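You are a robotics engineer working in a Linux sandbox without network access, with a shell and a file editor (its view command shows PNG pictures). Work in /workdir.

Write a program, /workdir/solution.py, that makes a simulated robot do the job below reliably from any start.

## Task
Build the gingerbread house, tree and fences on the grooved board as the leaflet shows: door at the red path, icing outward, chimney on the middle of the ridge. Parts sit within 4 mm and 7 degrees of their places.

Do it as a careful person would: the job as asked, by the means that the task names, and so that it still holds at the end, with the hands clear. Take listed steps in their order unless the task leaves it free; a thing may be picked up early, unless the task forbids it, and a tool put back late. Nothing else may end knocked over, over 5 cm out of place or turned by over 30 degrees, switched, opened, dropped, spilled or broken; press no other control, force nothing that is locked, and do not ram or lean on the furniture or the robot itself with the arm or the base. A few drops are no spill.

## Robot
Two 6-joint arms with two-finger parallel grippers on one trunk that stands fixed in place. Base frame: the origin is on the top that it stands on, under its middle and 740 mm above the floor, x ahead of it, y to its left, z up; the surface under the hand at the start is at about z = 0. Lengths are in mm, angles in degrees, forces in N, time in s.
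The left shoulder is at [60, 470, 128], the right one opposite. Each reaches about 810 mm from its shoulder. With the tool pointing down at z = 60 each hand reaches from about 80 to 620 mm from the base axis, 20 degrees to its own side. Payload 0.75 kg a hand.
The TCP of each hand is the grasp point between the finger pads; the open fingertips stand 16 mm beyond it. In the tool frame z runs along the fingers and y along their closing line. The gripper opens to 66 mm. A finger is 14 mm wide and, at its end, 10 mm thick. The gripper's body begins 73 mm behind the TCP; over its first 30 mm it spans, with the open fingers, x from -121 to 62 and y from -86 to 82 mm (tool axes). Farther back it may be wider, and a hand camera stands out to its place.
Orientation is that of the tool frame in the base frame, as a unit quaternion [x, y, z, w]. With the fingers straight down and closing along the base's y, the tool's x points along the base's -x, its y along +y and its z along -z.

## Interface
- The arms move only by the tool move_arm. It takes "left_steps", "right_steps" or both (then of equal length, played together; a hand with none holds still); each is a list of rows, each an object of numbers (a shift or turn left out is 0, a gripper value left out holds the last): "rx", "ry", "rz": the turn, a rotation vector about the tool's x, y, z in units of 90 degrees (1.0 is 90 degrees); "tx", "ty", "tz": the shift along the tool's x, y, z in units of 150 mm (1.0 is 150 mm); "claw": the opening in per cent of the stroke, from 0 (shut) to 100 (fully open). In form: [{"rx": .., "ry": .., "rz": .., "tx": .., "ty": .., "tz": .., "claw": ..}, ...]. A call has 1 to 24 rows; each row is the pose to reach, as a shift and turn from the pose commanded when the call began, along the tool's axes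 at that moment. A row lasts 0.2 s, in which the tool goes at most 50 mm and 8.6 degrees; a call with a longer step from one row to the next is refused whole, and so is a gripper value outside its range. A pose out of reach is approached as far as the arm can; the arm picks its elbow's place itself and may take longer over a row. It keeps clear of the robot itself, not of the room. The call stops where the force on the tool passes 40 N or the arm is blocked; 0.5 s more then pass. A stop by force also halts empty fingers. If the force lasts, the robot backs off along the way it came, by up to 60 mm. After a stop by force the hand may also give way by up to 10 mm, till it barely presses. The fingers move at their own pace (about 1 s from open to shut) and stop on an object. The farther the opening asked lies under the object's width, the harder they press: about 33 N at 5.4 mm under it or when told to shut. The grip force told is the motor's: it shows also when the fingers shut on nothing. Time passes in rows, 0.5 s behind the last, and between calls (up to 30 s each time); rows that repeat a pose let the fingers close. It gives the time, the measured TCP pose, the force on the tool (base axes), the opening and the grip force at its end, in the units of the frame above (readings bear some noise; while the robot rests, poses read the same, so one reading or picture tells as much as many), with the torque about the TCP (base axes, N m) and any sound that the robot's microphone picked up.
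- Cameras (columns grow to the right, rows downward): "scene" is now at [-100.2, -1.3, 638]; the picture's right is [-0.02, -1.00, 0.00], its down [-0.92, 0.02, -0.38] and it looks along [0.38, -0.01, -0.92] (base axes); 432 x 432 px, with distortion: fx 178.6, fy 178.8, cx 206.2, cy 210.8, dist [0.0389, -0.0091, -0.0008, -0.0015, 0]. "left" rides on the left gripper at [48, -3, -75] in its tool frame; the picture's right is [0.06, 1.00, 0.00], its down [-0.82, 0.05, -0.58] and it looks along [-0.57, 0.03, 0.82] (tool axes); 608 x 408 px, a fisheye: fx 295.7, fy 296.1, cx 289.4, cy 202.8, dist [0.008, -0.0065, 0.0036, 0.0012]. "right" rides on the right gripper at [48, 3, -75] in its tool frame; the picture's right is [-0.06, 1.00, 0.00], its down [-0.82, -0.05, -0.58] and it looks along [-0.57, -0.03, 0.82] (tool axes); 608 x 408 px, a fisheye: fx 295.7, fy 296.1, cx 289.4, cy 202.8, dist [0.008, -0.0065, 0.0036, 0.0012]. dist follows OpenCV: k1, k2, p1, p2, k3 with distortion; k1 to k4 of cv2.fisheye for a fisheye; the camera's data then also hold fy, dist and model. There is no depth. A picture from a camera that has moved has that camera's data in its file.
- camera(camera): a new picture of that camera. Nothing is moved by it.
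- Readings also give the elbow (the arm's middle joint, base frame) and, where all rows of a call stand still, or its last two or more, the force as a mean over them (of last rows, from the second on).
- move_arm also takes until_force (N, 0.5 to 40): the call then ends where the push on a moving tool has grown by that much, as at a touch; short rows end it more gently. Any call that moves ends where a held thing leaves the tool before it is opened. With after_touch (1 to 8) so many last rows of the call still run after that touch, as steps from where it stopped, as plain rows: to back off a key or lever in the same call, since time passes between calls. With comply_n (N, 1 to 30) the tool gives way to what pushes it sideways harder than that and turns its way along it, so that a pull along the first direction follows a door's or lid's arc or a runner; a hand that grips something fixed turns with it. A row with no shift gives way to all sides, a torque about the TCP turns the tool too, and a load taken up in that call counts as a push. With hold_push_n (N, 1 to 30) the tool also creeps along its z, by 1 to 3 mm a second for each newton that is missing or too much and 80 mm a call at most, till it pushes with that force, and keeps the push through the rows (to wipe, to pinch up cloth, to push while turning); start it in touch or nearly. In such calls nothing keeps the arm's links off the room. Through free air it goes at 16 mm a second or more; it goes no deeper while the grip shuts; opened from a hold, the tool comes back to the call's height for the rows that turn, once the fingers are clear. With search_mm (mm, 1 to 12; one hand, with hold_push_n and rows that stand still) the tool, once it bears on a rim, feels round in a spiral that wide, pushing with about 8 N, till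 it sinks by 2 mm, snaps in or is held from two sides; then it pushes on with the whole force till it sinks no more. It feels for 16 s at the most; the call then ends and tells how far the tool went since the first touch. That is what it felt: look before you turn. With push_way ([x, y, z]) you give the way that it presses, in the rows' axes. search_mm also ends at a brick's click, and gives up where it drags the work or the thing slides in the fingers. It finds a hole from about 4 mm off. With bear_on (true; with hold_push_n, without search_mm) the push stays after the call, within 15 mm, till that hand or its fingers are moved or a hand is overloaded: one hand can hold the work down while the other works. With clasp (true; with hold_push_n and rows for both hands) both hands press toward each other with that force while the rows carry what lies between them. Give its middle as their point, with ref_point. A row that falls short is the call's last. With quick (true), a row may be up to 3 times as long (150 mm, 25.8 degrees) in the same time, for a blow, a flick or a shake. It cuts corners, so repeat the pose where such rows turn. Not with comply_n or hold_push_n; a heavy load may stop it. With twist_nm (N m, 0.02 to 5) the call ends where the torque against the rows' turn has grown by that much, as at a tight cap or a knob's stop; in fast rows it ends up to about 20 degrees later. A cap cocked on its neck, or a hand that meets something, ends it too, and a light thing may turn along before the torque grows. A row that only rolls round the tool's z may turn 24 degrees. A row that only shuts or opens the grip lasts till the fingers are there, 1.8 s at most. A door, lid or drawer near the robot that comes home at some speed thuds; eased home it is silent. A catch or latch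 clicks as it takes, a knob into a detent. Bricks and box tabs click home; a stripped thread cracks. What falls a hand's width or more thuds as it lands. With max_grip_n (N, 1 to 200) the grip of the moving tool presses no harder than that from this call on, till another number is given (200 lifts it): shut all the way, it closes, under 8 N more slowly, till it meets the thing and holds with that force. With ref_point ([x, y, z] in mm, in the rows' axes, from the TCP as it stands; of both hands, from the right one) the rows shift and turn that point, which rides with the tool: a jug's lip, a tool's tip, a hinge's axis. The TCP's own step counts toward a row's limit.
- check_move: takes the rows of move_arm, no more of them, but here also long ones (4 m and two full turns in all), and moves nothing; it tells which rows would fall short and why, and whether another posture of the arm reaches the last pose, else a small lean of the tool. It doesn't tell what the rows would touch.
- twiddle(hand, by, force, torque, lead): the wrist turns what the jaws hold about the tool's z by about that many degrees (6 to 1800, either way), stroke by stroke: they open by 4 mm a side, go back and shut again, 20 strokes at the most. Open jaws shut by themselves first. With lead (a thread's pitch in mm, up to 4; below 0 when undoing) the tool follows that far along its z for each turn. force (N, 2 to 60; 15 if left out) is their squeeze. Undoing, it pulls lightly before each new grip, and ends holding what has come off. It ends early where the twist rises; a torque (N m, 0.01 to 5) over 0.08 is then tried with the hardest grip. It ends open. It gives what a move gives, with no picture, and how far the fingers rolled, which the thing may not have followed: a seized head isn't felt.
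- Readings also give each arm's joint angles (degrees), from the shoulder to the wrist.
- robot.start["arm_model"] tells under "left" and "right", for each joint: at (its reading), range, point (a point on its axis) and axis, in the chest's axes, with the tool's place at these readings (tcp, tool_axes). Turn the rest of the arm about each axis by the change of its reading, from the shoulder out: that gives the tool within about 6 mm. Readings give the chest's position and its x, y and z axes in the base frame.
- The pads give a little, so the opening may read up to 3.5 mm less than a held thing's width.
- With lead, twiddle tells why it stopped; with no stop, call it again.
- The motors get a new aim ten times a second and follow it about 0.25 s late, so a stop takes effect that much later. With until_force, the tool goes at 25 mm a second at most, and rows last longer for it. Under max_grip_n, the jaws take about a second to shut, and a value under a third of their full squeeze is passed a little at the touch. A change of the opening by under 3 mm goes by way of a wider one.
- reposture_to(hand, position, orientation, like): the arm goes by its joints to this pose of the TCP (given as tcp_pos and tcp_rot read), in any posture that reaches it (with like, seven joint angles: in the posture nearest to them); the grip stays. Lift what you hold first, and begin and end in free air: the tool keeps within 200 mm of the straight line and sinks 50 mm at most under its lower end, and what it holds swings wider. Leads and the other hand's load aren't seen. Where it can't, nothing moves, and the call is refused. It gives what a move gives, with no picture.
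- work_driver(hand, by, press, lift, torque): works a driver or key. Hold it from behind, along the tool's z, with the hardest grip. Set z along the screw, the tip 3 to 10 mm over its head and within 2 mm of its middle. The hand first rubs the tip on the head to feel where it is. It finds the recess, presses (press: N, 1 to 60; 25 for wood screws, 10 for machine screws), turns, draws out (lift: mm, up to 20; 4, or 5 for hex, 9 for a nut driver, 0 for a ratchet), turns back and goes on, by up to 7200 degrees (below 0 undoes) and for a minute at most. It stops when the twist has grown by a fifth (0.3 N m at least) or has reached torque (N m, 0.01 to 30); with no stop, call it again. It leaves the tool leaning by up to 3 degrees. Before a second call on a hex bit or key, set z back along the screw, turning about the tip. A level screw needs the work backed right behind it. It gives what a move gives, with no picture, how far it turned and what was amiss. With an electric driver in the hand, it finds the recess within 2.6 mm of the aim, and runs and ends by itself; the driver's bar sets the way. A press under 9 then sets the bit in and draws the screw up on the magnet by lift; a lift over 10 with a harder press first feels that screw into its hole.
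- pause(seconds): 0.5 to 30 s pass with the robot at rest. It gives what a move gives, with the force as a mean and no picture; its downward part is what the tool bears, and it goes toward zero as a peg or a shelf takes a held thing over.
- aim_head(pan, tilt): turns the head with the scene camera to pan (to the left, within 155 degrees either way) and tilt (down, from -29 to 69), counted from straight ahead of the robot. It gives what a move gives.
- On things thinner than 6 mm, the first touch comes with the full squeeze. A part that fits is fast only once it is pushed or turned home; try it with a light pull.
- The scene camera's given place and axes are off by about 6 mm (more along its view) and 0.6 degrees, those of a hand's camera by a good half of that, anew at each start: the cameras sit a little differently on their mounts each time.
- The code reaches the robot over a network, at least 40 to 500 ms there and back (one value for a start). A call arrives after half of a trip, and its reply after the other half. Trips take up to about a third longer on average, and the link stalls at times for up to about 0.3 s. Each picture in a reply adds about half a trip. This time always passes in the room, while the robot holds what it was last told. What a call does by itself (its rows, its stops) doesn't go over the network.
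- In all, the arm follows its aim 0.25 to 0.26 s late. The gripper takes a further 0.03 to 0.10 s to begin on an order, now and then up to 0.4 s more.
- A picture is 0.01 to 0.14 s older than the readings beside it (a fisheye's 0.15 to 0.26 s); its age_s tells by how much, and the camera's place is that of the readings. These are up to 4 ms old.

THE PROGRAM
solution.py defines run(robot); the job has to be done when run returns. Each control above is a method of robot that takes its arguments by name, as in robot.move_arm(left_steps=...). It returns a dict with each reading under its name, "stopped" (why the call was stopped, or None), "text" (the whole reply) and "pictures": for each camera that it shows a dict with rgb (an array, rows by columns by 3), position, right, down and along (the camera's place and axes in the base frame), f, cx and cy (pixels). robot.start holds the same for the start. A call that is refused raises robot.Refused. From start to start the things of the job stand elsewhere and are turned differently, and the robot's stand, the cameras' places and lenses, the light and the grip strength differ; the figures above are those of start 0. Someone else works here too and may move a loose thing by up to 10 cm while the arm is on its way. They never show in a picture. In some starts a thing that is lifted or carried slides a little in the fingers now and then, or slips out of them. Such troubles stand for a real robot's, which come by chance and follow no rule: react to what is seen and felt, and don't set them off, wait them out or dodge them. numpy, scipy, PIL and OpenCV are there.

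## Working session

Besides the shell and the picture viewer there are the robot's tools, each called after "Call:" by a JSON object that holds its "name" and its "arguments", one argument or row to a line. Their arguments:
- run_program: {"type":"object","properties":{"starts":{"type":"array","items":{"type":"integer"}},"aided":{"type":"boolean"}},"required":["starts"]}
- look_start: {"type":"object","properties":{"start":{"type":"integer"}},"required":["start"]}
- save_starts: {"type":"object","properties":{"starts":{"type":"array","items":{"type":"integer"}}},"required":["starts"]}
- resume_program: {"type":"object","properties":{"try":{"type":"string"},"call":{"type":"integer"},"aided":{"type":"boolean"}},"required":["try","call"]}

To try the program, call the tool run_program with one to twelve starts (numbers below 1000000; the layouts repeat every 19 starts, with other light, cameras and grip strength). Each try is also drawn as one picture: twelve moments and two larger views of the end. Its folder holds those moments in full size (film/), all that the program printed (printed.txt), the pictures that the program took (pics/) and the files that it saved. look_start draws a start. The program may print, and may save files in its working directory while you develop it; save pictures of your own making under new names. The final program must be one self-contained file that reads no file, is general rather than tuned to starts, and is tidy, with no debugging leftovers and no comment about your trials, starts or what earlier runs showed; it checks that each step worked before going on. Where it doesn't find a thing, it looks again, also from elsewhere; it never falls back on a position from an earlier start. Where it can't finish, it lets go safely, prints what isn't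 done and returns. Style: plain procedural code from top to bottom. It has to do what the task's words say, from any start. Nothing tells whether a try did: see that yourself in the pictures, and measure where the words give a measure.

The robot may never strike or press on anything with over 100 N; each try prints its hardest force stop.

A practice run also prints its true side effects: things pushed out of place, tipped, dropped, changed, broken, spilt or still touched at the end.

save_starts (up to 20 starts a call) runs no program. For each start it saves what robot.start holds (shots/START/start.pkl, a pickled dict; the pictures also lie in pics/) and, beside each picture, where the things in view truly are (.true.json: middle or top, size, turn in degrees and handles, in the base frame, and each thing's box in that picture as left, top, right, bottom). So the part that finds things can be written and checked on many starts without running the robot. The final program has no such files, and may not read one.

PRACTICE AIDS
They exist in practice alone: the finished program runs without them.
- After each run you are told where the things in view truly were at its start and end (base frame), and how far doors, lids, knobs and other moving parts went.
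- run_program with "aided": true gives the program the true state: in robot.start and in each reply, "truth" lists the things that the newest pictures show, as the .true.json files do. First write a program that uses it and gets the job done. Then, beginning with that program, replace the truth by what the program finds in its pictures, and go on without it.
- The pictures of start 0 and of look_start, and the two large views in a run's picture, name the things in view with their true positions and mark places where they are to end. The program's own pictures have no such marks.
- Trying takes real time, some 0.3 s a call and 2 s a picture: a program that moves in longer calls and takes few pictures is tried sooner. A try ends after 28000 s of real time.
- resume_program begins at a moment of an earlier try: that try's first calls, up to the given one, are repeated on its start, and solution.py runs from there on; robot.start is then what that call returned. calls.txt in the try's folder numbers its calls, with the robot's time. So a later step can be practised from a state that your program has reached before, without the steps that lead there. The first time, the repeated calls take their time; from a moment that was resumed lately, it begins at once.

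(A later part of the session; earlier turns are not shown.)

View /tmp/m.png

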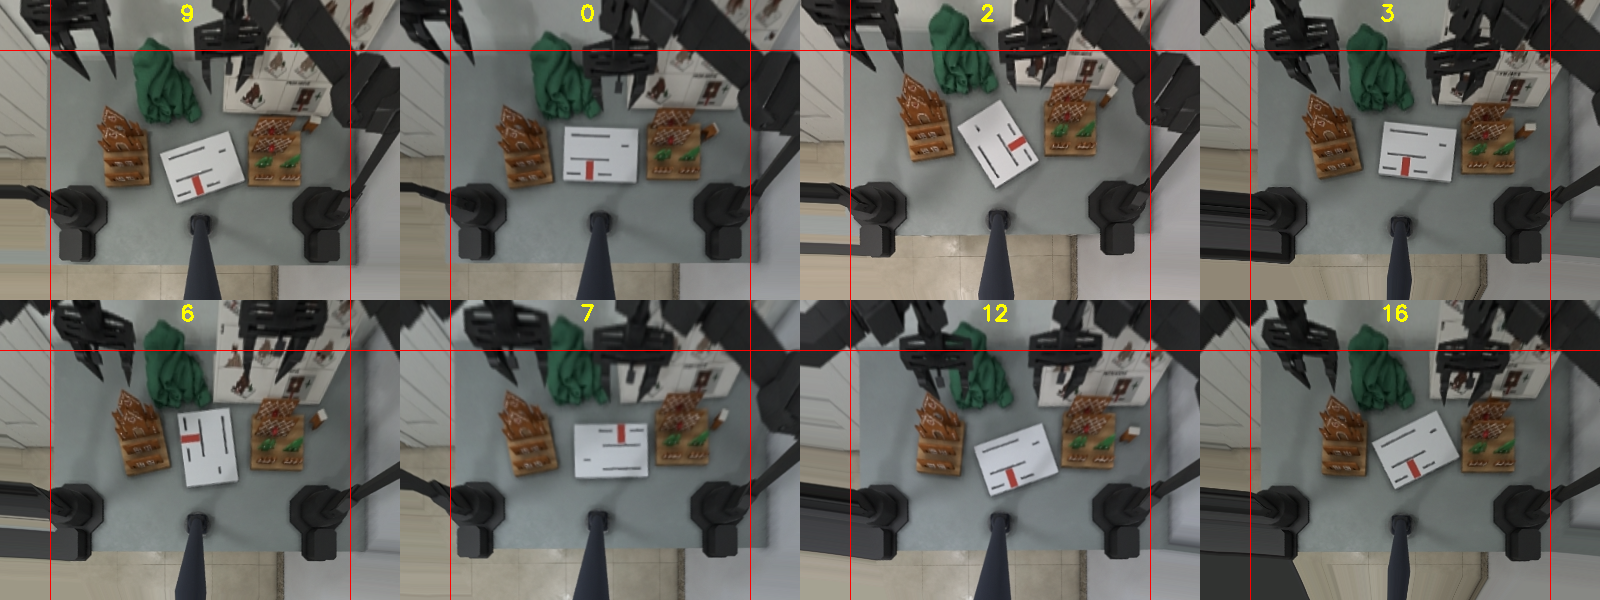

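```bash
cd /workdir && wc -l src/*.py dev/*.py && cat dev/mk.sh && cat src/a_math.py src/b_models.py
```

```text
   112 src/a_math.py
   202 src/b_models.py
   312 src/c_vision.py
   106 src/d_arms.py
   135 src/e_motion.py
   343 src/f_planning.py
    49 src/g_kit.py
   160 src/h_looking.py
   229 src/i_job.py
    46 dev/base0.py
    59 dev/base1.py
     8 dev/exp10.py
    37 dev/exp7.py
    31 dev/exp8.py
    19 dev/fake.py
    42 dev/geo.py
    72 dev/hooks.py
    30 dev/kin.py
    40 dev/lib.py
     5 dev/mont.py
    25 dev/shape.py
  2062 total
cd /workdir; (for f in src/*.py; do cat $f; echo; echo; done; [ -n "$1" ] && cat $1) > solution.py
"""Builds the gingerbread house, the tree and the fences on the grooved board.

Every thing is a small prism model whose pose is fitted to the edges in the hand cameras' pictures. The board
also serves to calibrate the soft arms. One hand carries a part while the other watches it go in.
Lengths are in mm, angles in degrees; poses are 4 x 4 matrices.
"""
import functools
import itertools

import cv2
import numpy as np
from scipy.ndimage import map_coordinates
from scipy.optimize import least_squares
from scipy.sparse.csgraph import dijkstra
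from scipy.spatial.transform import Rotation


class Trouble(Exception):
    """A step did not work."""


# ---------------------------------------------------------------- poses and cameras


def pose(p=(0, 0, 0), R=np.eye(3)):
    T = np.eye(4)
    T[:3, :3], T[:3, 3] = R, p
    return T


def twist(v):
    """The pose of a shift v[:3] and a rotation vector v[3:]."""
    return pose(v[:3], cv2.Rodrigues(np.radians(np.array(v[3:], float)))[0])


def untwist(T):
    return np.r_[T[:3, 3], Rotation.from_matrix(T[:3, :3]).as_rotvec(degrees=True)]


def shift(x=0.0, y=0.0, z=0.0):
    return pose((x, y, z))


def turn(x=0.0, y=0.0, z=0.0):
    return twist((0, 0, 0, x, y, z))


def inv(T):
    return pose(-T[:3, :3].T @ T[:3, 3], T[:3, :3].T)


def apply(T, points):
    return np.asarray(points, float) @ T[:3, :3].T + T[:3, 3]


def unit(v):
    return v / (np.linalg.norm(v, axis=-1, keepdims=True) + 1e-12)


def length(v):
    return np.linalg.norm(v, axis=-1)


def cross(a, b):
    return a[..., [1, 2, 0]] * b[..., [2, 0, 1]] - a[..., [2, 0, 1]] * b[..., [1, 2, 0]]


def gap(A, B):
    """Distance and angle between two poses."""
    v = untwist(inv(A) @ B)
    return np.linalg.norm(v[:3]), np.linalg.norm(v[3:])


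def heading(T):
    return np.degrees(np.arctan2(T[1, 0], T[0, 0]))


def frame(p, columns):
    u, _, v = np.linalg.svd(np.array(columns, float).T)
    return pose(p, u @ v)


def camera_pose(pic):
    return frame(pic["position"], (pic["right"], pic["down"], pic["along"]))


def project(pic, X):
    """Pixels of points given in the camera's frame."""
    k = pic["dist"]
    if pic["model"] == "fisheye":
        r = np.hypot(X[..., 0], X[..., 1]) + 1e-9
        t = np.minimum(np.arctan2(r, X[..., 2]), 1.5)
        s = t * (1 + t ** 2 * (k[0] + t ** 2 * (k[1] + t ** 2 * (k[2] + t ** 2 * k[3])))) / r
        x, y = X[..., 0] * s, X[..., 1] * s
    else:
        x0, y0 = (np.clip(X[..., i] / np.maximum(X[..., 2], 1), -1.6, 1.6) for i in (0, 1))
        r2 = x0 ** 2 + y0 ** 2
        s = 1 + r2 * (k[0] + r2 * (k[1] + r2 * k[4]))
        x = x0 * s + 2 * k[2] * x0 * y0 + k[3] * (r2 + 2 * x0 ** 2)
        y = y0 * s + 2 * k[3] * x0 * y0 + k[2] * (r2 + 2 * y0 ** 2)
    return np.stack([pic["f"] * x + pic["cx"], pic["fy"] * y + pic["cy"]], -1)


def pixel_rays(pic, uv):
    """Unit rays through pixels, in the camera's frame."""
    x, y, k = (uv[..., 0] - pic["cx"]) / pic["f"], (uv[..., 1] - pic["cy"]) / pic["fy"], pic["dist"]
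    terms = k if pic["model"] == "fisheye" else (k[0], k[1], k[4], 0)
    t = d = np.hypot(x, y) + 1e-9
    for _ in range(4):
        t = d / (1 + t ** 2 * (terms[0] + t ** 2 * (terms[1] + t ** 2 * (terms[2] + t ** 2 * terms[3]))))
    t = t if pic["model"] == "fisheye" else np.arctan(t)
    return np.stack([np.sin(t) * x / d, np.sin(t) * y / d, np.cos(t)], -1)
# ---------------------------------------------------------------- models
# A plate's frame has its origin in the middle of the lower edge, z up and the icing toward -y.

KINDS = ("ginger", "green", "wood", "cloth", "print", "red", "white", "groove", "chamfer", "plain")
THICK = 7.0
UPRIGHT = turn(x=90)
GROOVES = ((-40, -20, 72.7), (-40, 70, 72.7), (-100, -76, 25.7), (20, -76, 25.7), (92, 35, 12.7))
GROOVE_HALF, CHAMFER = 3.85, 2.0
SLOPE = 51.3
HALF_OUTLINES = {
    "gable": [(70.5, 0), (72, 1.5), (72, 68.7), (69, 70.7), (60.4, 63.5), (46.1, 81.3), (46.1, 41.7), (37.9, 41.7),
              (37.9, 83.5), (35.9, 85.3), (35.9, 94.1), (0, 138.9)],
    "wall": [(38.9, 0), (40.9, 2), (40.9, 28), (49.1, 28), (49.1, 2), (51.1, 0), (62.5, 0), (62.5, 55.8)],
    "roof": [(62, 0), (62, 92.8)],
    "fence": [(23.5, 0), (25, 1.5), (25, 14), (34, 14), (34, 42), (27, 48.8), (20, 42), (20, 35.8), (16, 35.8),
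              (16, 42), (9, 48.8), (2, 42), (2, 35.8)],
    "lower": [(10.5, 0), (12, 1.5), (12, 22), (32, 22), (17, 46), (26, 46), (12, 70.2), (6.1, 70.2), (4.1, 68.2),
              (4.1, 45)],
    "upper": [(4.1, 30.7), (4.1, 2), (6.1, 0), (12, 0), (12, 8), (32, 8), (17, 32), (26, 32), (12, 56.2), (18, 56.2),
              (0, 86)],
    "chimney": [(0, 22), (17.6, 0), (18, 0), (18, 50)],
}
DOOR = [(-13.5, 15.3), (13.5, 15.3)] + [(13.5 * np.cos(a), 43.5 + 13.5 * np.sin(a)) for a in np.linspace(0, np.pi, 9)]
PRINTED = [(-150, 20), (150, 20), (175, 130), (195, 265), (100, 265), (100, 290), (-200, 290), (-200, 150)]
KNOB_AT, KNOB_RADIUS, KNOB_HEIGHT = 46.5, 9.0, 18.0


def mirrored(half):
    return list(half) + [(-x, z) for x, z in half[::-1] if x]


def rectangle(x0, x1, y0, y1):
    return [(x0, y0), (x1, y0), (x1, y1), (x0, y1)]


def circle(radius, y=0.0):
    return [(radius * np.cos(a), y + radius * np.sin(a)) for a in np.arange(12) * np.pi / 6]


def prism(outline, z0, z1, colour, at=np.eye(4), hole=None, tracked=True):
    """An anticlockwise outline in the x-y plane of the frame `at`, drawn out from z0 to z1."""
    loops = [np.array(outline, float)] + ([np.array(hole, float)[::-1]] if hole else [])
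    a, b = np.vstack(loops), np.vstack([np.roll(loop, -1, 0) for loop in loops])
    return dict(loops=loops, a=a, b=b, low=np.r_[a.min(0), z0], high=np.r_[a.max(0), z1], at=at, colour=colour,
                tracked=tracked)


def edge_samples(a, b, face, side, kind, spacing):
    """Rows of point, direction, the normals of the two faces that meet there, and the kind of edge."""
    a, b = np.array(a, float), np.array(b, float)
    span, way = length(b - a) - 2, unit(b - a)
    count = max(1, int(span / spacing)) * (span > 1.5)
    return [np.r_[a + way * (1 + (i + 0.5) * span / count), way, face, side, KINDS.index(kind)] for i in range(count)]


def prism_edges(pr, spacing):
    rows, z0, z1 = [], pr["low"][2], pr["high"][2]
    for loop in pr["loops"]:
        ways = unit(np.roll(loop, -1, 0) - loop)
        normals = np.c_[ways[:, 1], -ways[:, 0], np.zeros(len(loop))]
        for i, (a, b) in enumerate(zip(loop, np.roll(loop, -1, 0))):
            rows += edge_samples((*a, z1), (*b, z1), (0, 0, 1), normals[i], pr["colour"], spacing)
            rows += edge_samples((*a, z0), (*b, z0), (0, 0, -1), normals[i], pr["colour"], spacing)
            if np.cross(normals[i - 1], normals[i])[2] > 0:
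                rows += edge_samples((*a, z0), (*a, z1), normals[i - 1], normals[i], pr["colour"], spacing)
    rows = np.array(rows)
    rows[:, :3] = apply(pr["at"], rows[:, :3])
    for i in (3, 6, 9):
        rows[:, i:i + 3] = rows[:, i:i + 3] @ pr["at"][:3, :3].T
    return rows


def inside_outline(pr, xy):
    a, b, x, y = pr["a"], pr["b"], xy[:, :1], xy[:, 1:2]
    spans = (a[:, 1] > y) != (b[:, 1] > y)
    cut = a[:, 0] + (y - a[:, 1]) * (b[:, 0] - a[:, 0]) / (b[:, 1] - a[:, 1] + 1e-12)
    return (spans & (x < cut)).sum(1) % 2 == 1


def surface_points(pr, spacing):
    rim = np.vstack([np.linspace(a, b, int(length(b - a) / spacing) + 1, endpoint=False)
                     for a, b in zip(pr["a"], pr["b"])])
    x, y, z = (np.linspace(a, b, int((b - a) / spacing / 2) + 2) for a, b in zip(pr["low"], pr["high"]))
    face = np.array(list(itertools.product(x, y)))
    layers = [(rim, level) for level in z] + [(face[inside_outline(pr, face)], level) for level in z[[0, -1]]]
    return apply(pr["at"], np.vstack([np.c_[xy, np.full(len(xy), level)] for xy, level in layers]))


def model(prisms, spacing=2.5, marks=(), paint=()):
    """A thing's prisms, the samples of its edges that are sought in pictures, and points on its surface."""
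    edges = [prism_edges(pr, spacing) for pr in prisms if pr["tracked"]] + ([np.array(marks)] if marks else [])
    points = np.vstack([surface_points(pr, 1.6 * spacing) for pr in prisms])
    return dict(prisms=prisms, paint=list(paint), edges=np.vstack(edges), points=points,
                box=np.array([points.min(0), points.max(0)]))


def plate(name, colour="ginger", hole=None, extra=()):
    slab = prism(mirrored(HALF_OUTLINES[name]), -THICK / 2, THICK / 2, colour, UPRIGHT, hole)
    return model([slab, *extra])


def board_model():
    marks, up = [], np.array([0, 0, 1.0])

    def ring(corners, z, kind):
        for a, b in zip(corners, corners[1:] + corners[:1]):
            out = unit(np.array([b[1] - a[1], a[0] - b[0], 0.0]))
            sloped = unit(up - out)
            face, side = {"red": (up, out), "chamfer": (up, sloped), "groove": (sloped, -out)}[kind]
            marks.extend(edge_samples((*a, z), (*b, z), face, side, kind, 4))

    path = rectangle(-55, -25, -99, -27)
    ring(path, 0.2, "red")
    for x, y, half in GROOVES:
        ring(rectangle(x - half, x + half, y - GROOVE_HALF, y + GROOVE_HALF), -CHAMFER, "groove")
        w, h = half + CHAMFER, GROOVE_HALF + CHAMFER
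        ring(rectangle(x - w, x + w, y - h, y + h), 0, "chamfer")
    return model([prism(rectangle(-140, 140, -100, 100), -20, 0, "white")], 4, marks, [prism(path, 0, 0.2, "red")])


def make_models():
    knob = prism(circle(KNOB_RADIUS, KNOB_AT), THICK / 2, THICK / 2 + KNOB_HEIGHT, "red", UPRIGHT, tracked=False)
    stack = prism(mirrored(HALF_OUTLINES["chimney"]), -10.5, 10.5, "ginger", UPRIGHT)
    cap = prism(rectangle(-19.5, 19.5, -12, 12), 50, 53, "white", tracked=False)
    return {
        "board": board_model(),
        "wall rack": model([prism(rectangle(-85, 85, -105, 105), -18, 0, "wood")], 4),
        "roof rack": model([prism(rectangle(-100, 100, -105, 105), -18, 0, "wood")], 4),
        "door gable": plate("gable", hole=DOOR), "window gable": plate("gable", hole=circle(11.5, 50)),
        "wall": plate("wall"), "roof": plate("roof", extra=[knob]), "fence": plate("fence"),
        "lower tree": plate("lower", "green"), "upper tree": plate("upper", "green"),
        "chimney": model([stack, cap], 2),
        "leaflet": model([prism([(-97, 0), (97, 0), (37, 265)], -210, 210, "plain", turn(z=90) @ UPRIGHT)], 7,
                         paint=[prism(PRINTED, 0, 1, "print", shift(y=-97) @ turn(x=63.2))]),
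        "heap": model([prism(circle(100), 0, 60, "cloth"), prism(circle(60), 60, 135, "cloth")], 9),
    }


MODELS = make_models()


def cast(pr, T, eye, rays):
    """How far each ray from `eye` goes to a prism of a thing at T (inf where it misses)."""
    back = inv(T @ pr["at"])
    o, d = apply(back, eye), rays @ back[:3, :3].T + 1e-9
    t0, t1 = (pr["low"] - o) / d, (pr["high"] - o) / d
    near, far = np.minimum(t0, t1), np.maximum(t0, t1)
    result = np.full(len(rays), np.inf)
    m = np.flatnonzero(np.maximum(near.max(1), 0) < far.min(1))
    if len(m):
        d, enter, leave = d[m], near[m, 2], far[m, 2]
        on_cap = inside_outline(pr, o[:2] + d[:, :2] * enter[:, None]) & (enter > 0)
        e, w = pr["b"] - pr["a"], pr["a"] - o[:2]
        det = d[:, :1] * e[:, 1] - d[:, 1:2] * e[:, 0] + 1e-12
        t = (w[:, 0] * e[:, 1] - w[:, 1] * e[:, 0]) / det
        s = (w[:, 0] * d[:, 1:2] - w[:, 1] * d[:, :1]) / det
        t[(s < 0) | (s > 1) | (t < np.maximum(enter, 0)[:, None]) | (t > leave[:, None])] = np.inf
        result[m] = np.where(on_cap, enter, t.min(1))
    return result


def first_hits(things, eye, rays, painted=False):
    """Depth and colour index of what each ray meets first, among (model, pose) pairs."""
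    depth, colour = np.full(len(rays), np.inf), np.full(len(rays), -1)
    for shape, T in things:
        for pr in shape["prisms"] + shape["paint"] * painted:
            t = cast(pr, T, eye, rays)
            colour[t < depth] = KINDS.index(pr["colour"])
            depth = np.minimum(depth, t)
    return depth, colour


# A finger's half width and thickness along the tool's z, and the boxes of the hand's body, in the tool's frame.
FINGER_Z = np.array([-73, -62, -50, -40, -30, -20, -10, 0, 8, 16.0])
FINGER_WIDE = np.array([20, 27, 28, 24, 20.3, 16.5, 13.8, 11, 8.8, 6.5])
FINGER_THICK = np.array([27, 27, 27, 26, 23.5, 20, 16, 12, 10, 8.0])
BODY = np.array([((-22, -86, -103), (22, 86, -73)), ((-36, -38, -215), (34, 38, -78)),
                 ((-121, -23, -147), (-36, 23, -87)), ((34, -12, -90), (62, 12, -61))], float)


def corners(box):
    return np.array(list(itertools.product(*np.transpose(box))))


def finger_boxes(opening):
    """Both fingers as stacks of eight-cornered slices, in the tool's frame."""
    return [np.array([(sx * FINGER_WIDE[k], side * (opening / 2 + out * FINGER_THICK[k]), FINGER_Z[k])
                      for k in (i, i + 1) for sx in (-1, 1) for out in (0, 1)])
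            for side in (-1, 1) for i in range(len(FINGER_Z) - 1)]


def box_distance(box, P):
    return length(np.maximum(np.maximum(box[0] - P, P - box[1]), 0))


def hand_distance(P, opening):
    """How far points, given in the tool's frame, lie from the fingers and the body of the hand."""
    x, y, z = abs(P[:, 0]), abs(P[:, 1]) - opening / 2, P[:, 2]
    outside = np.c_[0.95 * (x - np.interp(z, FINGER_Z, FINGER_WIDE)),
                    np.maximum(-y, 0.95 * (y - np.interp(z, FINGER_Z, FINGER_THICK))),
                    np.maximum(z - FINGER_Z[-1], FINGER_Z[0] - z)]
    return np.min([length(np.maximum(outside, 0))] + [box_distance(box, P) for box in BODY], 0)
```

```bash
cd /workdir && cat src/c_vision.py src/d_arms.py
```

```text
# ---------------------------------------------------------------- fitting models to pictures


def ramp(x, low, high):
    return np.clip((x - low) / (high - low), 0, 1)


def colour_ratios(rgb):
    logs = np.log(cv2.GaussianBlur(rgb, (0, 0), 0.6) + 6)
    return logs[..., 0] - logs[..., 1], logs[..., 1] - logs[..., 2]


def colour_cast(pic):
    """The tint of a camera, taken from the bright and nearly grey pixels."""
    rgb = pic["rgb"].astype(np.float32)
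    a, b = colour_ratios(rgb)
    grey = (rgb.mean(2) > np.percentile(rgb.mean(2), 75)) & (abs(a) < 0.25) & (abs(b) < 0.25)
    return np.median(a[grey]), np.median(b[grey])


def lens_mask(pic):
    """The dark corners of a fisheye's picture."""
    v, u = np.ogrid[:len(pic["rgb"]), :len(pic["rgb"][0])]
    return (np.hypot(u - pic["cx"], v - pic["cy"]) > (1.1 if pic["model"] == "fisheye" else 2) * pic["f"]).astype(np.uint8)


def make_view(pic, tint):
    """A picture with, for each colour of the models, a map of how well each pixel fits it."""
    rgb = pic["rgb"].astype(np.float32)
    a, b = colour_ratios(rgb)
    a, b = a - tint[0], b - tint[1]
    value = rgb.mean(2)
    warm, off = 0.64 * a + 0.77 * b, 0.77 * a - 0.64 * b
    brown = ramp(-abs(off + 0.03), -0.28, -0.18) * ramp(value, 14, 22)
    grey = ramp(-np.hypot(a, b), -0.26, -0.16)
    maps = dict(ginger=brown * ramp(warm, 0.55, 0.67), wood=brown * ramp(warm, 0.24, 0.38) * ramp(-warm, -0.67, -0.55),
                green=ramp(-a, 0.25, 0.42) * ramp(b + 0.45 * a, 0.07, 0.16) * ramp(value, 14, 22),
                red=ramp(off, 0.28, 0.45) * ramp(a, 0.4, 0.55), grey=grey, light=np.log(value + 6))
    return dict(pic=pic, rgb=rgb, maps=maps, hidden=lens_mask(pic))


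def hide_boxes(view, boxes, to_camera, margin):
    """Marks what parts of an arm cover in the picture."""
    mask = np.zeros_like(view["hidden"])
    for box in boxes:
        X = apply(to_camera, ((box[:, None] + box[None]) / 2).reshape(-1, 3))
        if X[:, 2].max() > 0:
            cv2.fillConvexPoly(mask, cv2.convexHull(project(view["pic"], X[X[:, 2] > 0]).round().astype(np.int32)), 1)
    view["hidden"] |= cv2.dilate(mask, cv2.getStructuringElement(cv2.MORPH_ELLIPSE, (2 * margin + 1,) * 2))


def in_sight(view, uv, border=6):
    rows, columns = view["hidden"].shape
    u, v = uv[..., 0].round().astype(int), uv[..., 1].round().astype(int)
    within = (u >= border) & (u < columns - border) & (v >= border) & (v < rows - border)
    return within & (view["hidden"][v.clip(0, rows - 1), u.clip(0, columns - 1)] == 0)


def lookup(image, uv):
    return cv2.remap(image, uv[..., 0].astype(np.float32), uv[..., 1].astype(np.float32), cv2.INTER_LINEAR,
                     borderMode=cv2.BORDER_REPLICATE)


def visible_edges(view, camera, shape, T, things):
    """The edge samples of one thing that should show in a view, with their pixels and outward normals."""
    pic, edges, to_camera = view["pic"], shape["edges"], inv(camera) @ T
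    sight = unit(inv(to_camera)[:3, 3] - edges[:, :3])
    face, side, kind = (sight * edges[:, 6:9]).sum(1), (sight * edges[:, 9:12]).sum(1), edges[:, 12].astype(int)
    flat = kind >= KINDS.index("red")
    top_rim = (kind == KINDS.index("white")) & (edges[:, 8] > 0.9) & ((side < 0) | (side > 0.2))
    marks = flat & (kind != KINDS.index("white"))
    chosen = np.where(flat, (face > 0.15) & (top_rim | marks), face * side < 0)
    edges, kind, flat = edges[chosen], kind[chosen], flat[chosen]
    X = apply(to_camera, edges[:, :3])
    uv = project(pic, X)
    way = project(pic, apply(to_camera, edges[:, :3] + edges[:, 3:6])) - uv
    normal = unit(way[:, ::-1] * (1, -1))
    outward = edges[:, 9:12] + edges[:, 6:9] * ~flat[:, None]
    outward[flat, 2] = 0
    normal *= np.sign(((project(pic, apply(to_camera, edges[:, :3] + 0.2 * outward)) - uv) * normal).sum(1))[:, None]
    ok = (X[:, 2] > 10) & in_sight(view, uv) & (np.linalg.norm(way, axis=1) * np.linalg.norm(X, axis=1) > 90)
    edges, kind, flat, X, uv, normal = (v[ok] for v in (edges, kind, flat, X, uv, normal))
    probes = np.vstack([pixel_rays(pic, uv + normal * s) for s in (-2.5, -0.7, 1, 3.5)]) @ camera[:3, :3].T
    depth, colour = (v.reshape(4, -1) for v in first_hits(things, camera[:3, 3], probes))
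    distance = np.linalg.norm(X, axis=1)
    bare = (colour[:2] == KINDS.index("white")).all(0) & np.isin(colour[2:], (-1, KINDS.index("white"))).all(0)
    alone = (colour[:2] == kind).all(0) & (colour[2:] != kind).all(0) & (depth[1:] > distance - 6).all(0)
    ok = np.where(flat, bare | ((kind == KINDS.index("white")) & (colour[:2] == kind).all(0)
                                & (depth[2:] > distance).all(0)), alone)
    return dict(P=edges[ok, :3], kind=kind[ok], uv=uv[ok], normal=normal[ok])


def find_edges(view, seen, reach):
    """Searches along each sample's normal; gives the offsets in pixels, NaN where no such edge is near."""
    steps = np.arange(-reach - 3, reach + 3.1, 0.5)
    uv = seen["uv"][:, None] + seen["normal"][:, None] * steps[:, None]
    maps, kind = view["maps"], seen["kind"]
    score = np.zeros((len(uv), len(steps) - 12))
    for k in np.unique(kind):
        m, name = kind == k, KINDS[k]
        if name in maps:
            fit = lookup(maps[name], uv[m])
            score[m] = (fit[:, 1:-11] + fit[:, 4:-8] - fit[:, 8:-4] - fit[:, 11:-1]) / 2
        else:
            light, grey = lookup(maps["light"], uv[m]), lookup(maps["grey"], uv[m])
            drop = light[:, 4:-8] - light[:, 8:-4]
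            if name == "white":
                score[m] = np.minimum(drop, 0.5) * 5 * grey[:, 1:-11] * ramp(light[:, 2:-10], 4.3, 4.6)
            elif name == "groove" or reach < 2:
                score[m] = drop * 3 * grey[:, 1:-11] * grey[:, 11:-1]
    clear = in_sight(view, uv, 2)
    score *= clear[:, 1:-11] & clear[:, 11:-1]
    best = (score * (1 - 0.4 * (steps[6:-6] / reach) ** 2)).argmax(1)
    found = score[np.arange(len(uv)), best] > 0.45
    fine = np.arange(-2.5, 2.6, 0.25)
    uv = seen["uv"][:, None] + seen["normal"][:, None] * (steps[best + 6][:, None] + fine)[..., None]
    colours = np.stack([map_coordinates(view["rgb"][..., c], [uv[..., 1], uv[..., 0]], order=1) for c in range(3)], -1)
    contrast = colours[:, 0] - colours[:, -1]
    profile = (colours * unit(contrast)[:, None]).sum(2)
    slope = profile[:, :-4] - profile[:, 4:]
    weight = np.maximum(slope - 0.6 * slope.max(1, keepdims=True), 0)
    offset = steps[best + 6] + (weight * fine[2:-2]).sum(1) / (weight.sum(1) + 1e-9)
    found &= (np.linalg.norm(contrast, axis=1) > 10) & (abs(offset) < reach + 0.3)
    return np.where(found, offset, np.nan)


def node(T, parent=None, shape=None, sigma=None):
    """A pose relative to its parent; sigma tells how far it may be off along and about its own axes."""
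    return dict(T=T, parent=parent, shape=shape, sigma=sigma)


def placed_at(nodes, name):
    n = nodes[name]
    return n["T"] if n["parent"] is None else placed_at(nodes, n["parent"]) @ n["T"]


def lineage(nodes, name):
    return [] if name is None else [name] + lineage(nodes, nodes[name]["parent"])


def solids(nodes):
    return [(n["shape"], placed_at(nodes, name)) for name, n in nodes.items() if n["shape"]]


def link_slopes(nodes, free, points, ways, name, other):
    """How far points of one node move along `ways`, against another node, when the free poses change."""
    J = np.zeros((len(points), 6 * len(free)))
    for sign, start in ((1, name), (-1, other)):
        for link in set(lineage(nodes, start)) & set(free):
            T, i = placed_at(nodes, link), 6 * free.index(link)
            J[:, i:i + 6] += sign * np.c_[ways @ T[:3, :3], np.radians(cross(points - T[:3, 3], ways) @ T[:3, :3])]
    return J


def edge_slopes(nodes, free, view, camera, name, seen):
    """Pixels of edge samples, and how far they move along their normals when the free poses change."""
    C, points = placed_at(nodes, camera), apply(placed_at(nodes, name), seen["P"])
    X = apply(inv(C), points)
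    uv = project(view["pic"], X)
    ways = np.stack([((project(view["pic"], X + 0.05 * e) - uv) * seen["normal"]).sum(1) for e in np.eye(3)], 1)
    return uv, link_slopes(nodes, free, points, ways @ C[:3, :3].T / 0.05, name, camera)


def loose_links(nodes, names):
    """The nodes that may move under the named ones, and the weights of their present poses."""
    free = sorted({link for name in names for link in lineage(nodes, name) if nodes[link]["sigma"] is not None})
    return free, np.concatenate([1 / np.array(nodes[name]["sigma"], float) ** 2 for name in free])


def fit(given, views, tracked, reaches=(8, 4, 2, 1.5)):
    """A copy of the nodes, moved till the tracked things' edges lie on those in the views ({camera node: view}).

    Each tracked node is also told how many of its samples should show and how many do.
    """
    nodes = {name: dict(n) for name, n in given.items()}
    free, stiffness = loose_links(nodes, [*tracked, *views])
    for reach in reaches:
        things, matches = solids(nodes), []
        for name in tracked:
            nodes[name].update(shown=0, matched=0)
            for camera, view in views.items():
                seen = visible_edges(view, placed_at(nodes, camera), nodes[name]["shape"], placed_at(nodes, name), things)
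                if len(seen["P"]):
                    offset = find_edges(view, seen, reach)
                    nodes[name]["shown"] += (seen["kind"] != KINDS.index("chamfer")).sum()
                    seen["target"] = seen["uv"] + seen["normal"] * offset[:, None]
                    seen = {key: value[np.isfinite(offset)] for key, value in seen.items()}
                    matches.append((view, camera, name, seen))
        for scale in np.geomspace(reach, max(0.5, reach / 5), 4):
            data = np.zeros((len(stiffness),) * 2)
            pull = -stiffness * np.concatenate([untwist(inv(given[name]["T"]) @ nodes[name]["T"]) for name in free])
            for view, camera, name, seen in matches:
                uv, J = edge_slopes(nodes, free, view, camera, name, seen)
                seen["miss"] = ((seen["target"] - uv) * seen["normal"]).sum(1)
                weight = 1 / (1 + (seen["miss"] / scale) ** 2) ** 2 / max(1, scale) ** 2
                data += (J * weight[:, None]).T @ J
                pull += J.T @ (weight * seen["miss"])
            for name, step in zip(free, np.linalg.solve(data + np.diag(stiffness), pull).reshape(-1, 6)):
                nodes[name]["T"] = nodes[name]["T"] @ twist(step)
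    for _, _, name, seen in matches:
        nodes[name]["matched"] += ((abs(seen["miss"]) < 1) & (seen["kind"] != KINDS.index("chamfer"))).sum()
    for i, name in enumerate(free):
        nodes[name]["information"] = data[6 * i:6 * i + 6, 6 * i:6 * i + 6]
    return nodes


def foreseen_error(nodes, view, camera, tracked, other):
    """By how many mm the first tracked thing's place against another node would be in doubt after such a view."""
    free, stiffness = loose_links(nodes, [*tracked, camera])
    data, things, count = np.diag(stiffness), solids(nodes), []
    for name in tracked:
        seen = visible_edges(view, placed_at(nodes, camera), nodes[name]["shape"], placed_at(nodes, name), things)
        J = edge_slopes(nodes, free, view, camera, name, seen)[1]
        data += J.T @ J
        count.append(len(J))
    points = np.repeat(apply(placed_at(nodes, tracked[0]), corners(nodes[tracked[0]]["shape"]["box"])), 3, 0)
    J = link_slopes(nodes, free, points, np.tile(np.eye(3), (8, 1)), tracked[0], other)
    return np.sqrt(np.trace(J @ np.linalg.solve(data, J.T)) / 8) + 15 / (count[0] + 1)


def support(n):
    """The share of a fitted thing's edge samples that were found in the pictures."""
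    return n["matched"] / max(n["shown"], 20)


# ---------------------------------------------------------------- searching for things by their colours

TABLE = np.array([(40, -600, -1), (720, 600, 300)], float)


def table_points(eye, rays, z=0.0):
    return eye + rays * ((z - eye[2]) / np.minimum(rays[:, 2], -1e-3))[:, None]


def printed_map(view, taken):
    """Where dark specks lie close together, away from what is known."""
    light, brush = view["maps"]["light"], np.ones((15, 15))
    ink = (cv2.morphologyEx(light, cv2.MORPH_CLOSE, brush) - light > 0.25) & (cv2.dilate(taken, np.ones((9, 9))) == 0)
    return cv2.morphologyEx(cv2.morphologyEx(ink * 1.0, cv2.MORPH_CLOSE, brush), cv2.MORPH_OPEN, brush)


def colour_evidence(view, camera, things, kind, height):
    """For each pixel: its ray, how well it fits each colour, and the depth and fit of what is known to be there."""
    eye, size, fits = camera[:3, 3], view["hidden"].shape, {k: image.ravel() for k, image in view["maps"].items()}
    uv = np.stack(np.meshgrid(*map(np.arange, size[::-1])), -1).reshape(-1, 2)
    rays = pixel_rays(view["pic"], uv) @ camera[:3, :3].T
    depth, colour = first_hits(things, eye, rays, True)
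    usable = (box_distance(TABLE, table_points(eye, rays, 2 * height)) == 0) | (colour >= 0)
    usable &= (view["hidden"].ravel() == 0) & (fits["light"] > 3)
    grey, bright = fits["grey"], ramp(fits["light"] - np.percentile(fits["light"][usable & (colour < 0)], 40), 0.15, 0.3)
    fits.update(cloth=(1 - grey) * (1 - np.max([fits[k] for k in ("ginger", "green", "wood", "red")], 0)),
                ginger=np.maximum(fits["ginger"], 0.6 * fits["wood"]), wood=np.maximum(fits["wood"], 0.7 * fits["ginger"]),
                white=grey * bright, plain=grey * (1 - bright) + 0.2 * (1 - grey))
    if kind == "print":
        printed = printed_map(view, view["hidden"] | (colour >= 0).reshape(size)).ravel()
        fits.update({"print": printed, "plain": 0.8 * (1 - printed)})
    fits = np.array([fits.get(k, fits["plain"]) for k in KINDS]) * usable
    return dict(uv=uv, rays=rays, eye=eye, fits=fits, depth=depth, known=fits[colour, np.arange(len(uv))])


def blobs(view, evidence, kind, height):
    """Middles, at that height, and areas of the patches of a colour that no known thing explains; largest first."""
    mask = evidence["fits"][KINDS.index(kind)] - evidence["known"] > 0.45
    mask = cv2.morphologyEx(mask.reshape(view["hidden"].shape).astype(np.uint8), cv2.MORPH_OPEN, np.ones((2, 2)))
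    count, labels = cv2.connectedComponents(cv2.dilate(mask, np.ones((5, 5))))
    labels, places = (labels * mask).ravel(), table_points(evidence["eye"], evidence["rays"], height)
    area = (length(places - evidence["eye"]) / view["pic"]["f"]) ** 2
    if view["pic"]["model"] != "fisheye":
        area *= np.cos(np.arctan(length(evidence["uv"] - (view["pic"]["cx"], view["pic"]["cy"])) / view["pic"]["f"])) ** 3
    sizes = np.bincount(labels, area, count)
    return [(np.average(places[labels == i], 0, area[labels == i]), sizes[i]) for i in np.argsort(-sizes) if i]


def hunt(view, camera, pieces, stances, kind, known):
    """Likely poses of a group of (model, pose) pieces on the table, best first, by drawing it over the picture.

    Tried are all turns of each stance, about each unexplained patch of the group's colour `kind`.
    """
    points = np.vstack([apply(T @ pr["at"], corners((pr["low"], pr["high"]))) for shape, T in pieces
                        for pr in shape["prisms"] + shape["paint"] if pr["colour"] == kind])
    middle = (points.min(0) + points.max(0)) / 2
    radius = max(length(apply(T, shape["points"]) - middle).max() for shape, T in pieces)
    least = 0.03 * np.prod(np.sort(np.ptp(points, axis=0))[1:])
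    height, eye, found = apply(stances[0], middle)[2], camera[:3, 3], []
    evidence = colour_evidence(view, camera, known, kind, height)
    for place, area in blobs(view, evidence, kind, height)[:4]:
        near = np.flatnonzero(length(cross(evidence["rays"], place - eye)) < 1.25 * radius + 15)
        near = near[(evidence["uv"][near] % max(1, int((len(near) / 1800) ** 0.5)) == 0).all(1)]

        def pose_of(stance, guess):
            return shift(*guess[:2]) @ turn(z=guess[2]) @ shift(*-apply(stance, middle)[:2]) @ stance

        def gain(stance, guess):
            T = pose_of(stance, guess)
            depth, colour = first_hits([(shape, T @ at) for shape, at in pieces], eye, evidence["rays"][near], True)
            front = depth < evidence["depth"][near]
            weights = np.where(np.isin(colour, (KINDS.index("red"), KINDS.index("green"))), 3, 1) * front
            return (weights * (evidence["fits"][colour, near] - evidence["known"][near])).mean()

        for stance in stances if area > least else ():
            guesses = [np.r_[place[:2], angle] for angle in range(0, 360, 15)]
            for guess in sorted(guesses, key=lambda g: -gain(stance, g))[:3]:
                best, step = gain(stance, guess), np.array([radius / 5, radius / 5, 8])
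                while step[2] > 0.9:
                    tries = guess + np.vstack([np.diag(step), -np.diag(step)])
                    gains = [gain(stance, g) for g in tries]
                    if max(gains) > best:
                        best, guess = max(gains), tries[np.argmax(gains)]
                    else:
                        step /= 2
                found.append((best, pose_of(stance, guess)))
    return sorted(found, key=lambda pair: -pair[0])
# ---------------------------------------------------------------- arms: kinematics and calibration

HANDS = ("left", "right")
JOINTS = [0, 1, 3, 4, 5, 6]
UPPER_ARM, FOREARM, HAND_LENGTH = np.array([59.55, 0, 300]), 300.0, 199.8
JOINT_RANGE = np.array([(-45, -45, 17, -125, 12, -171), (120, 67, 155, 125, 121, 171)], float)
DOWN = turn(y=180)
# How far the readings may be off: joint zeros, joints' give per N m of weight, the camera's mount.
ERROR_SIGMA = np.array([1.5] * 6 + [0.02, 0.1, 0.2, 1.0, 1.0, 0.02] + [2.5] * 3 + [0.4] * 3)
ARMS = {}


def chain(arm, q):
    """The tool's pose at joint angles q, and a point on each joint's axis and its direction."""
    R, p, points, axes = np.eye(3), arm["shoulder"], [], []
    links = ((0, 0, 0), UPPER_ARM, (0, 0, FOREARM * 2 / 3), (0, 0, FOREARM / 3), (0, 0, 100), (0, 0, HAND_LENGTH - 100))
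    for axis, angle, link in zip(arm["axes"], np.radians(q), links):
        points.append(p)
        axes.append(R @ axis)
        R = R @ cv2.Rodrigues(axis * angle)[0]
        p = p + R @ link
    return pose(p, R), np.array(points), np.array(axes)


def solve(arm, T):
    """The joint angles for a tool pose, or for many; a pose out of reach gives an elbow out of range."""
    T, upper, offset = np.asarray(T), np.linalg.norm(UPPER_ARM), np.arctan2(UPPER_ARM[0], UPPER_ARM[2])
    x, y, z = (T[..., :3, 3] - HAND_LENGTH * T[..., :3, 2] - arm["shoulder"]).T
    cosine = (x * x + y * y + z * z - upper ** 2 - FOREARM ** 2) / (2 * upper * FOREARM)
    fold = np.where(cosine < 1, np.arccos(cosine.clip(-1, 1)), -1)
    swing = np.arctan2(y, x)
    lean = np.arctan2(np.hypot(x, y), z) - np.arctan2(FOREARM * np.sin(fold), upper + FOREARM * np.cos(fold))
    M = Rotation.from_euler("ZY", np.stack([swing, lean + fold], -1)).inv().as_matrix() @ T[..., :3, :3]
    wrist = (np.arctan2(M[..., 1, 2], M[..., 0, 2]), np.arccos(M[..., 2, 2].clip(-1, 1)),
             np.arctan2(M[..., 2, 1], -M[..., 2, 0]))
    return np.degrees(np.stack([swing, lean - offset, fold + offset, *wrist], -1)) * arm["axes"].sum(1)


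def jacobian(T, points, axes):
    return np.r_[np.radians(cross(axes, T[:3, 3] - points)).T, axes.T]


def weight_torques(arm, q):
    T, points, axes = chain(arm, q)
    middles = np.vstack([(points[1:5] + points[2:6]) / 2, apply(T, (-10, 0, -100))])
    weights = np.outer((0.8, 0.8, 0.4, 0.3, 0.7), (0, 0, -0.00981))
    return np.array([axes[i] @ cross(middles[max(i - 1, 0):] - points[i], weights[max(i - 1, 0):]).sum(0)
                     for i in range(6)])


def bend(arm, q):
    """By how much the joints truly stand off their readings."""
    return arm["errors"][:6] + arm["errors"][6:12] * weight_torques(arm, q)


def true_tool(arm, q=None):
    q = arm["q"] if q is None else q
    return chain(arm, q + bend(arm, q))[0]


def joints_for(arm, T):
    """The readings at which the tool truly is at T."""
    q = solve(arm, T)
    return q - bend(arm, q - bend(arm, q))


def camera_mount(arm):
    return arm["mount"] @ twist(arm["errors"][12:])


def read_joints(arm, reply):
    """The joint readings, refined by the finer reading of the tool's position."""
    q = np.array(reply[arm["hand"] + "_joint angles"], float)[JOINTS]
    T, points, axes = chain(arm, q)
    J = jacobian(T, points, axes)[:3]
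    return q + J.T @ np.linalg.solve(J @ J.T + 9 * np.eye(3), reply[arm["hand"] + "_tcp_pos"] - T[:3, 3])


def leeway(q):
    """By how many degrees joint angles lie within their ranges; the stretched elbow counts less."""
    return np.minimum((q - JOINT_RANGE[0]) * (1, 1, 0.4, 1, 0.5, 1), JOINT_RANGE[1] - q).min(-1)


def make_arm(robot, hand):
    start, side = robot.start, 1 if hand == "left" else -1
    given, chest = start["arm_model"][hand], frame(start["chest position"], start["chest axes"])
    roll, pitch = (0, 0, -side), (0, 1, 0)
    return dict(robot=robot, hand=hand, side=side, other=HANDS[hand == "left"], errors=np.zeros(18), sightings=[],
                shoulder=apply(chest, given["point"][1]), axes=np.array([roll, pitch, pitch, roll, pitch, roll], float),
                mount=inv(chest @ frame(given["tcp"], given["tool_axes"])) @ camera_pose(start["pictures"][hand]),
                tint=colour_cast(start["pictures"][hand]), lens=start["pictures"][hand])


def adjust(arms, board):
    """Fits the arms' errors and the board's place to all sightings; gives the board's pose and the misfit."""
    def misses(x):
        T, rows = board @ twist((x[0], x[1], 0, 0, 0, x[2])), [x[:3] / 50]
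        for arm, errors in zip(arms, x[3:].reshape(-1, 18)):
            arm["errors"] = errors
            rows.append(errors / ERROR_SIGMA)
            rows += [weight @ untwist(inv(true_tool(arm, q) @ camera_mount(arm) @ seen) @ T)
                     for q, seen, weight in arm["sightings"]]
        return np.concatenate(rows)

    x = least_squares(misses, np.concatenate([np.zeros(3)] + [arm["errors"] for arm in arms]), ftol=1e-3).x
    return board @ twist((x[0], x[1], 0, 0, 0, x[2])), np.sqrt(np.mean(misses(x) ** 2))
```

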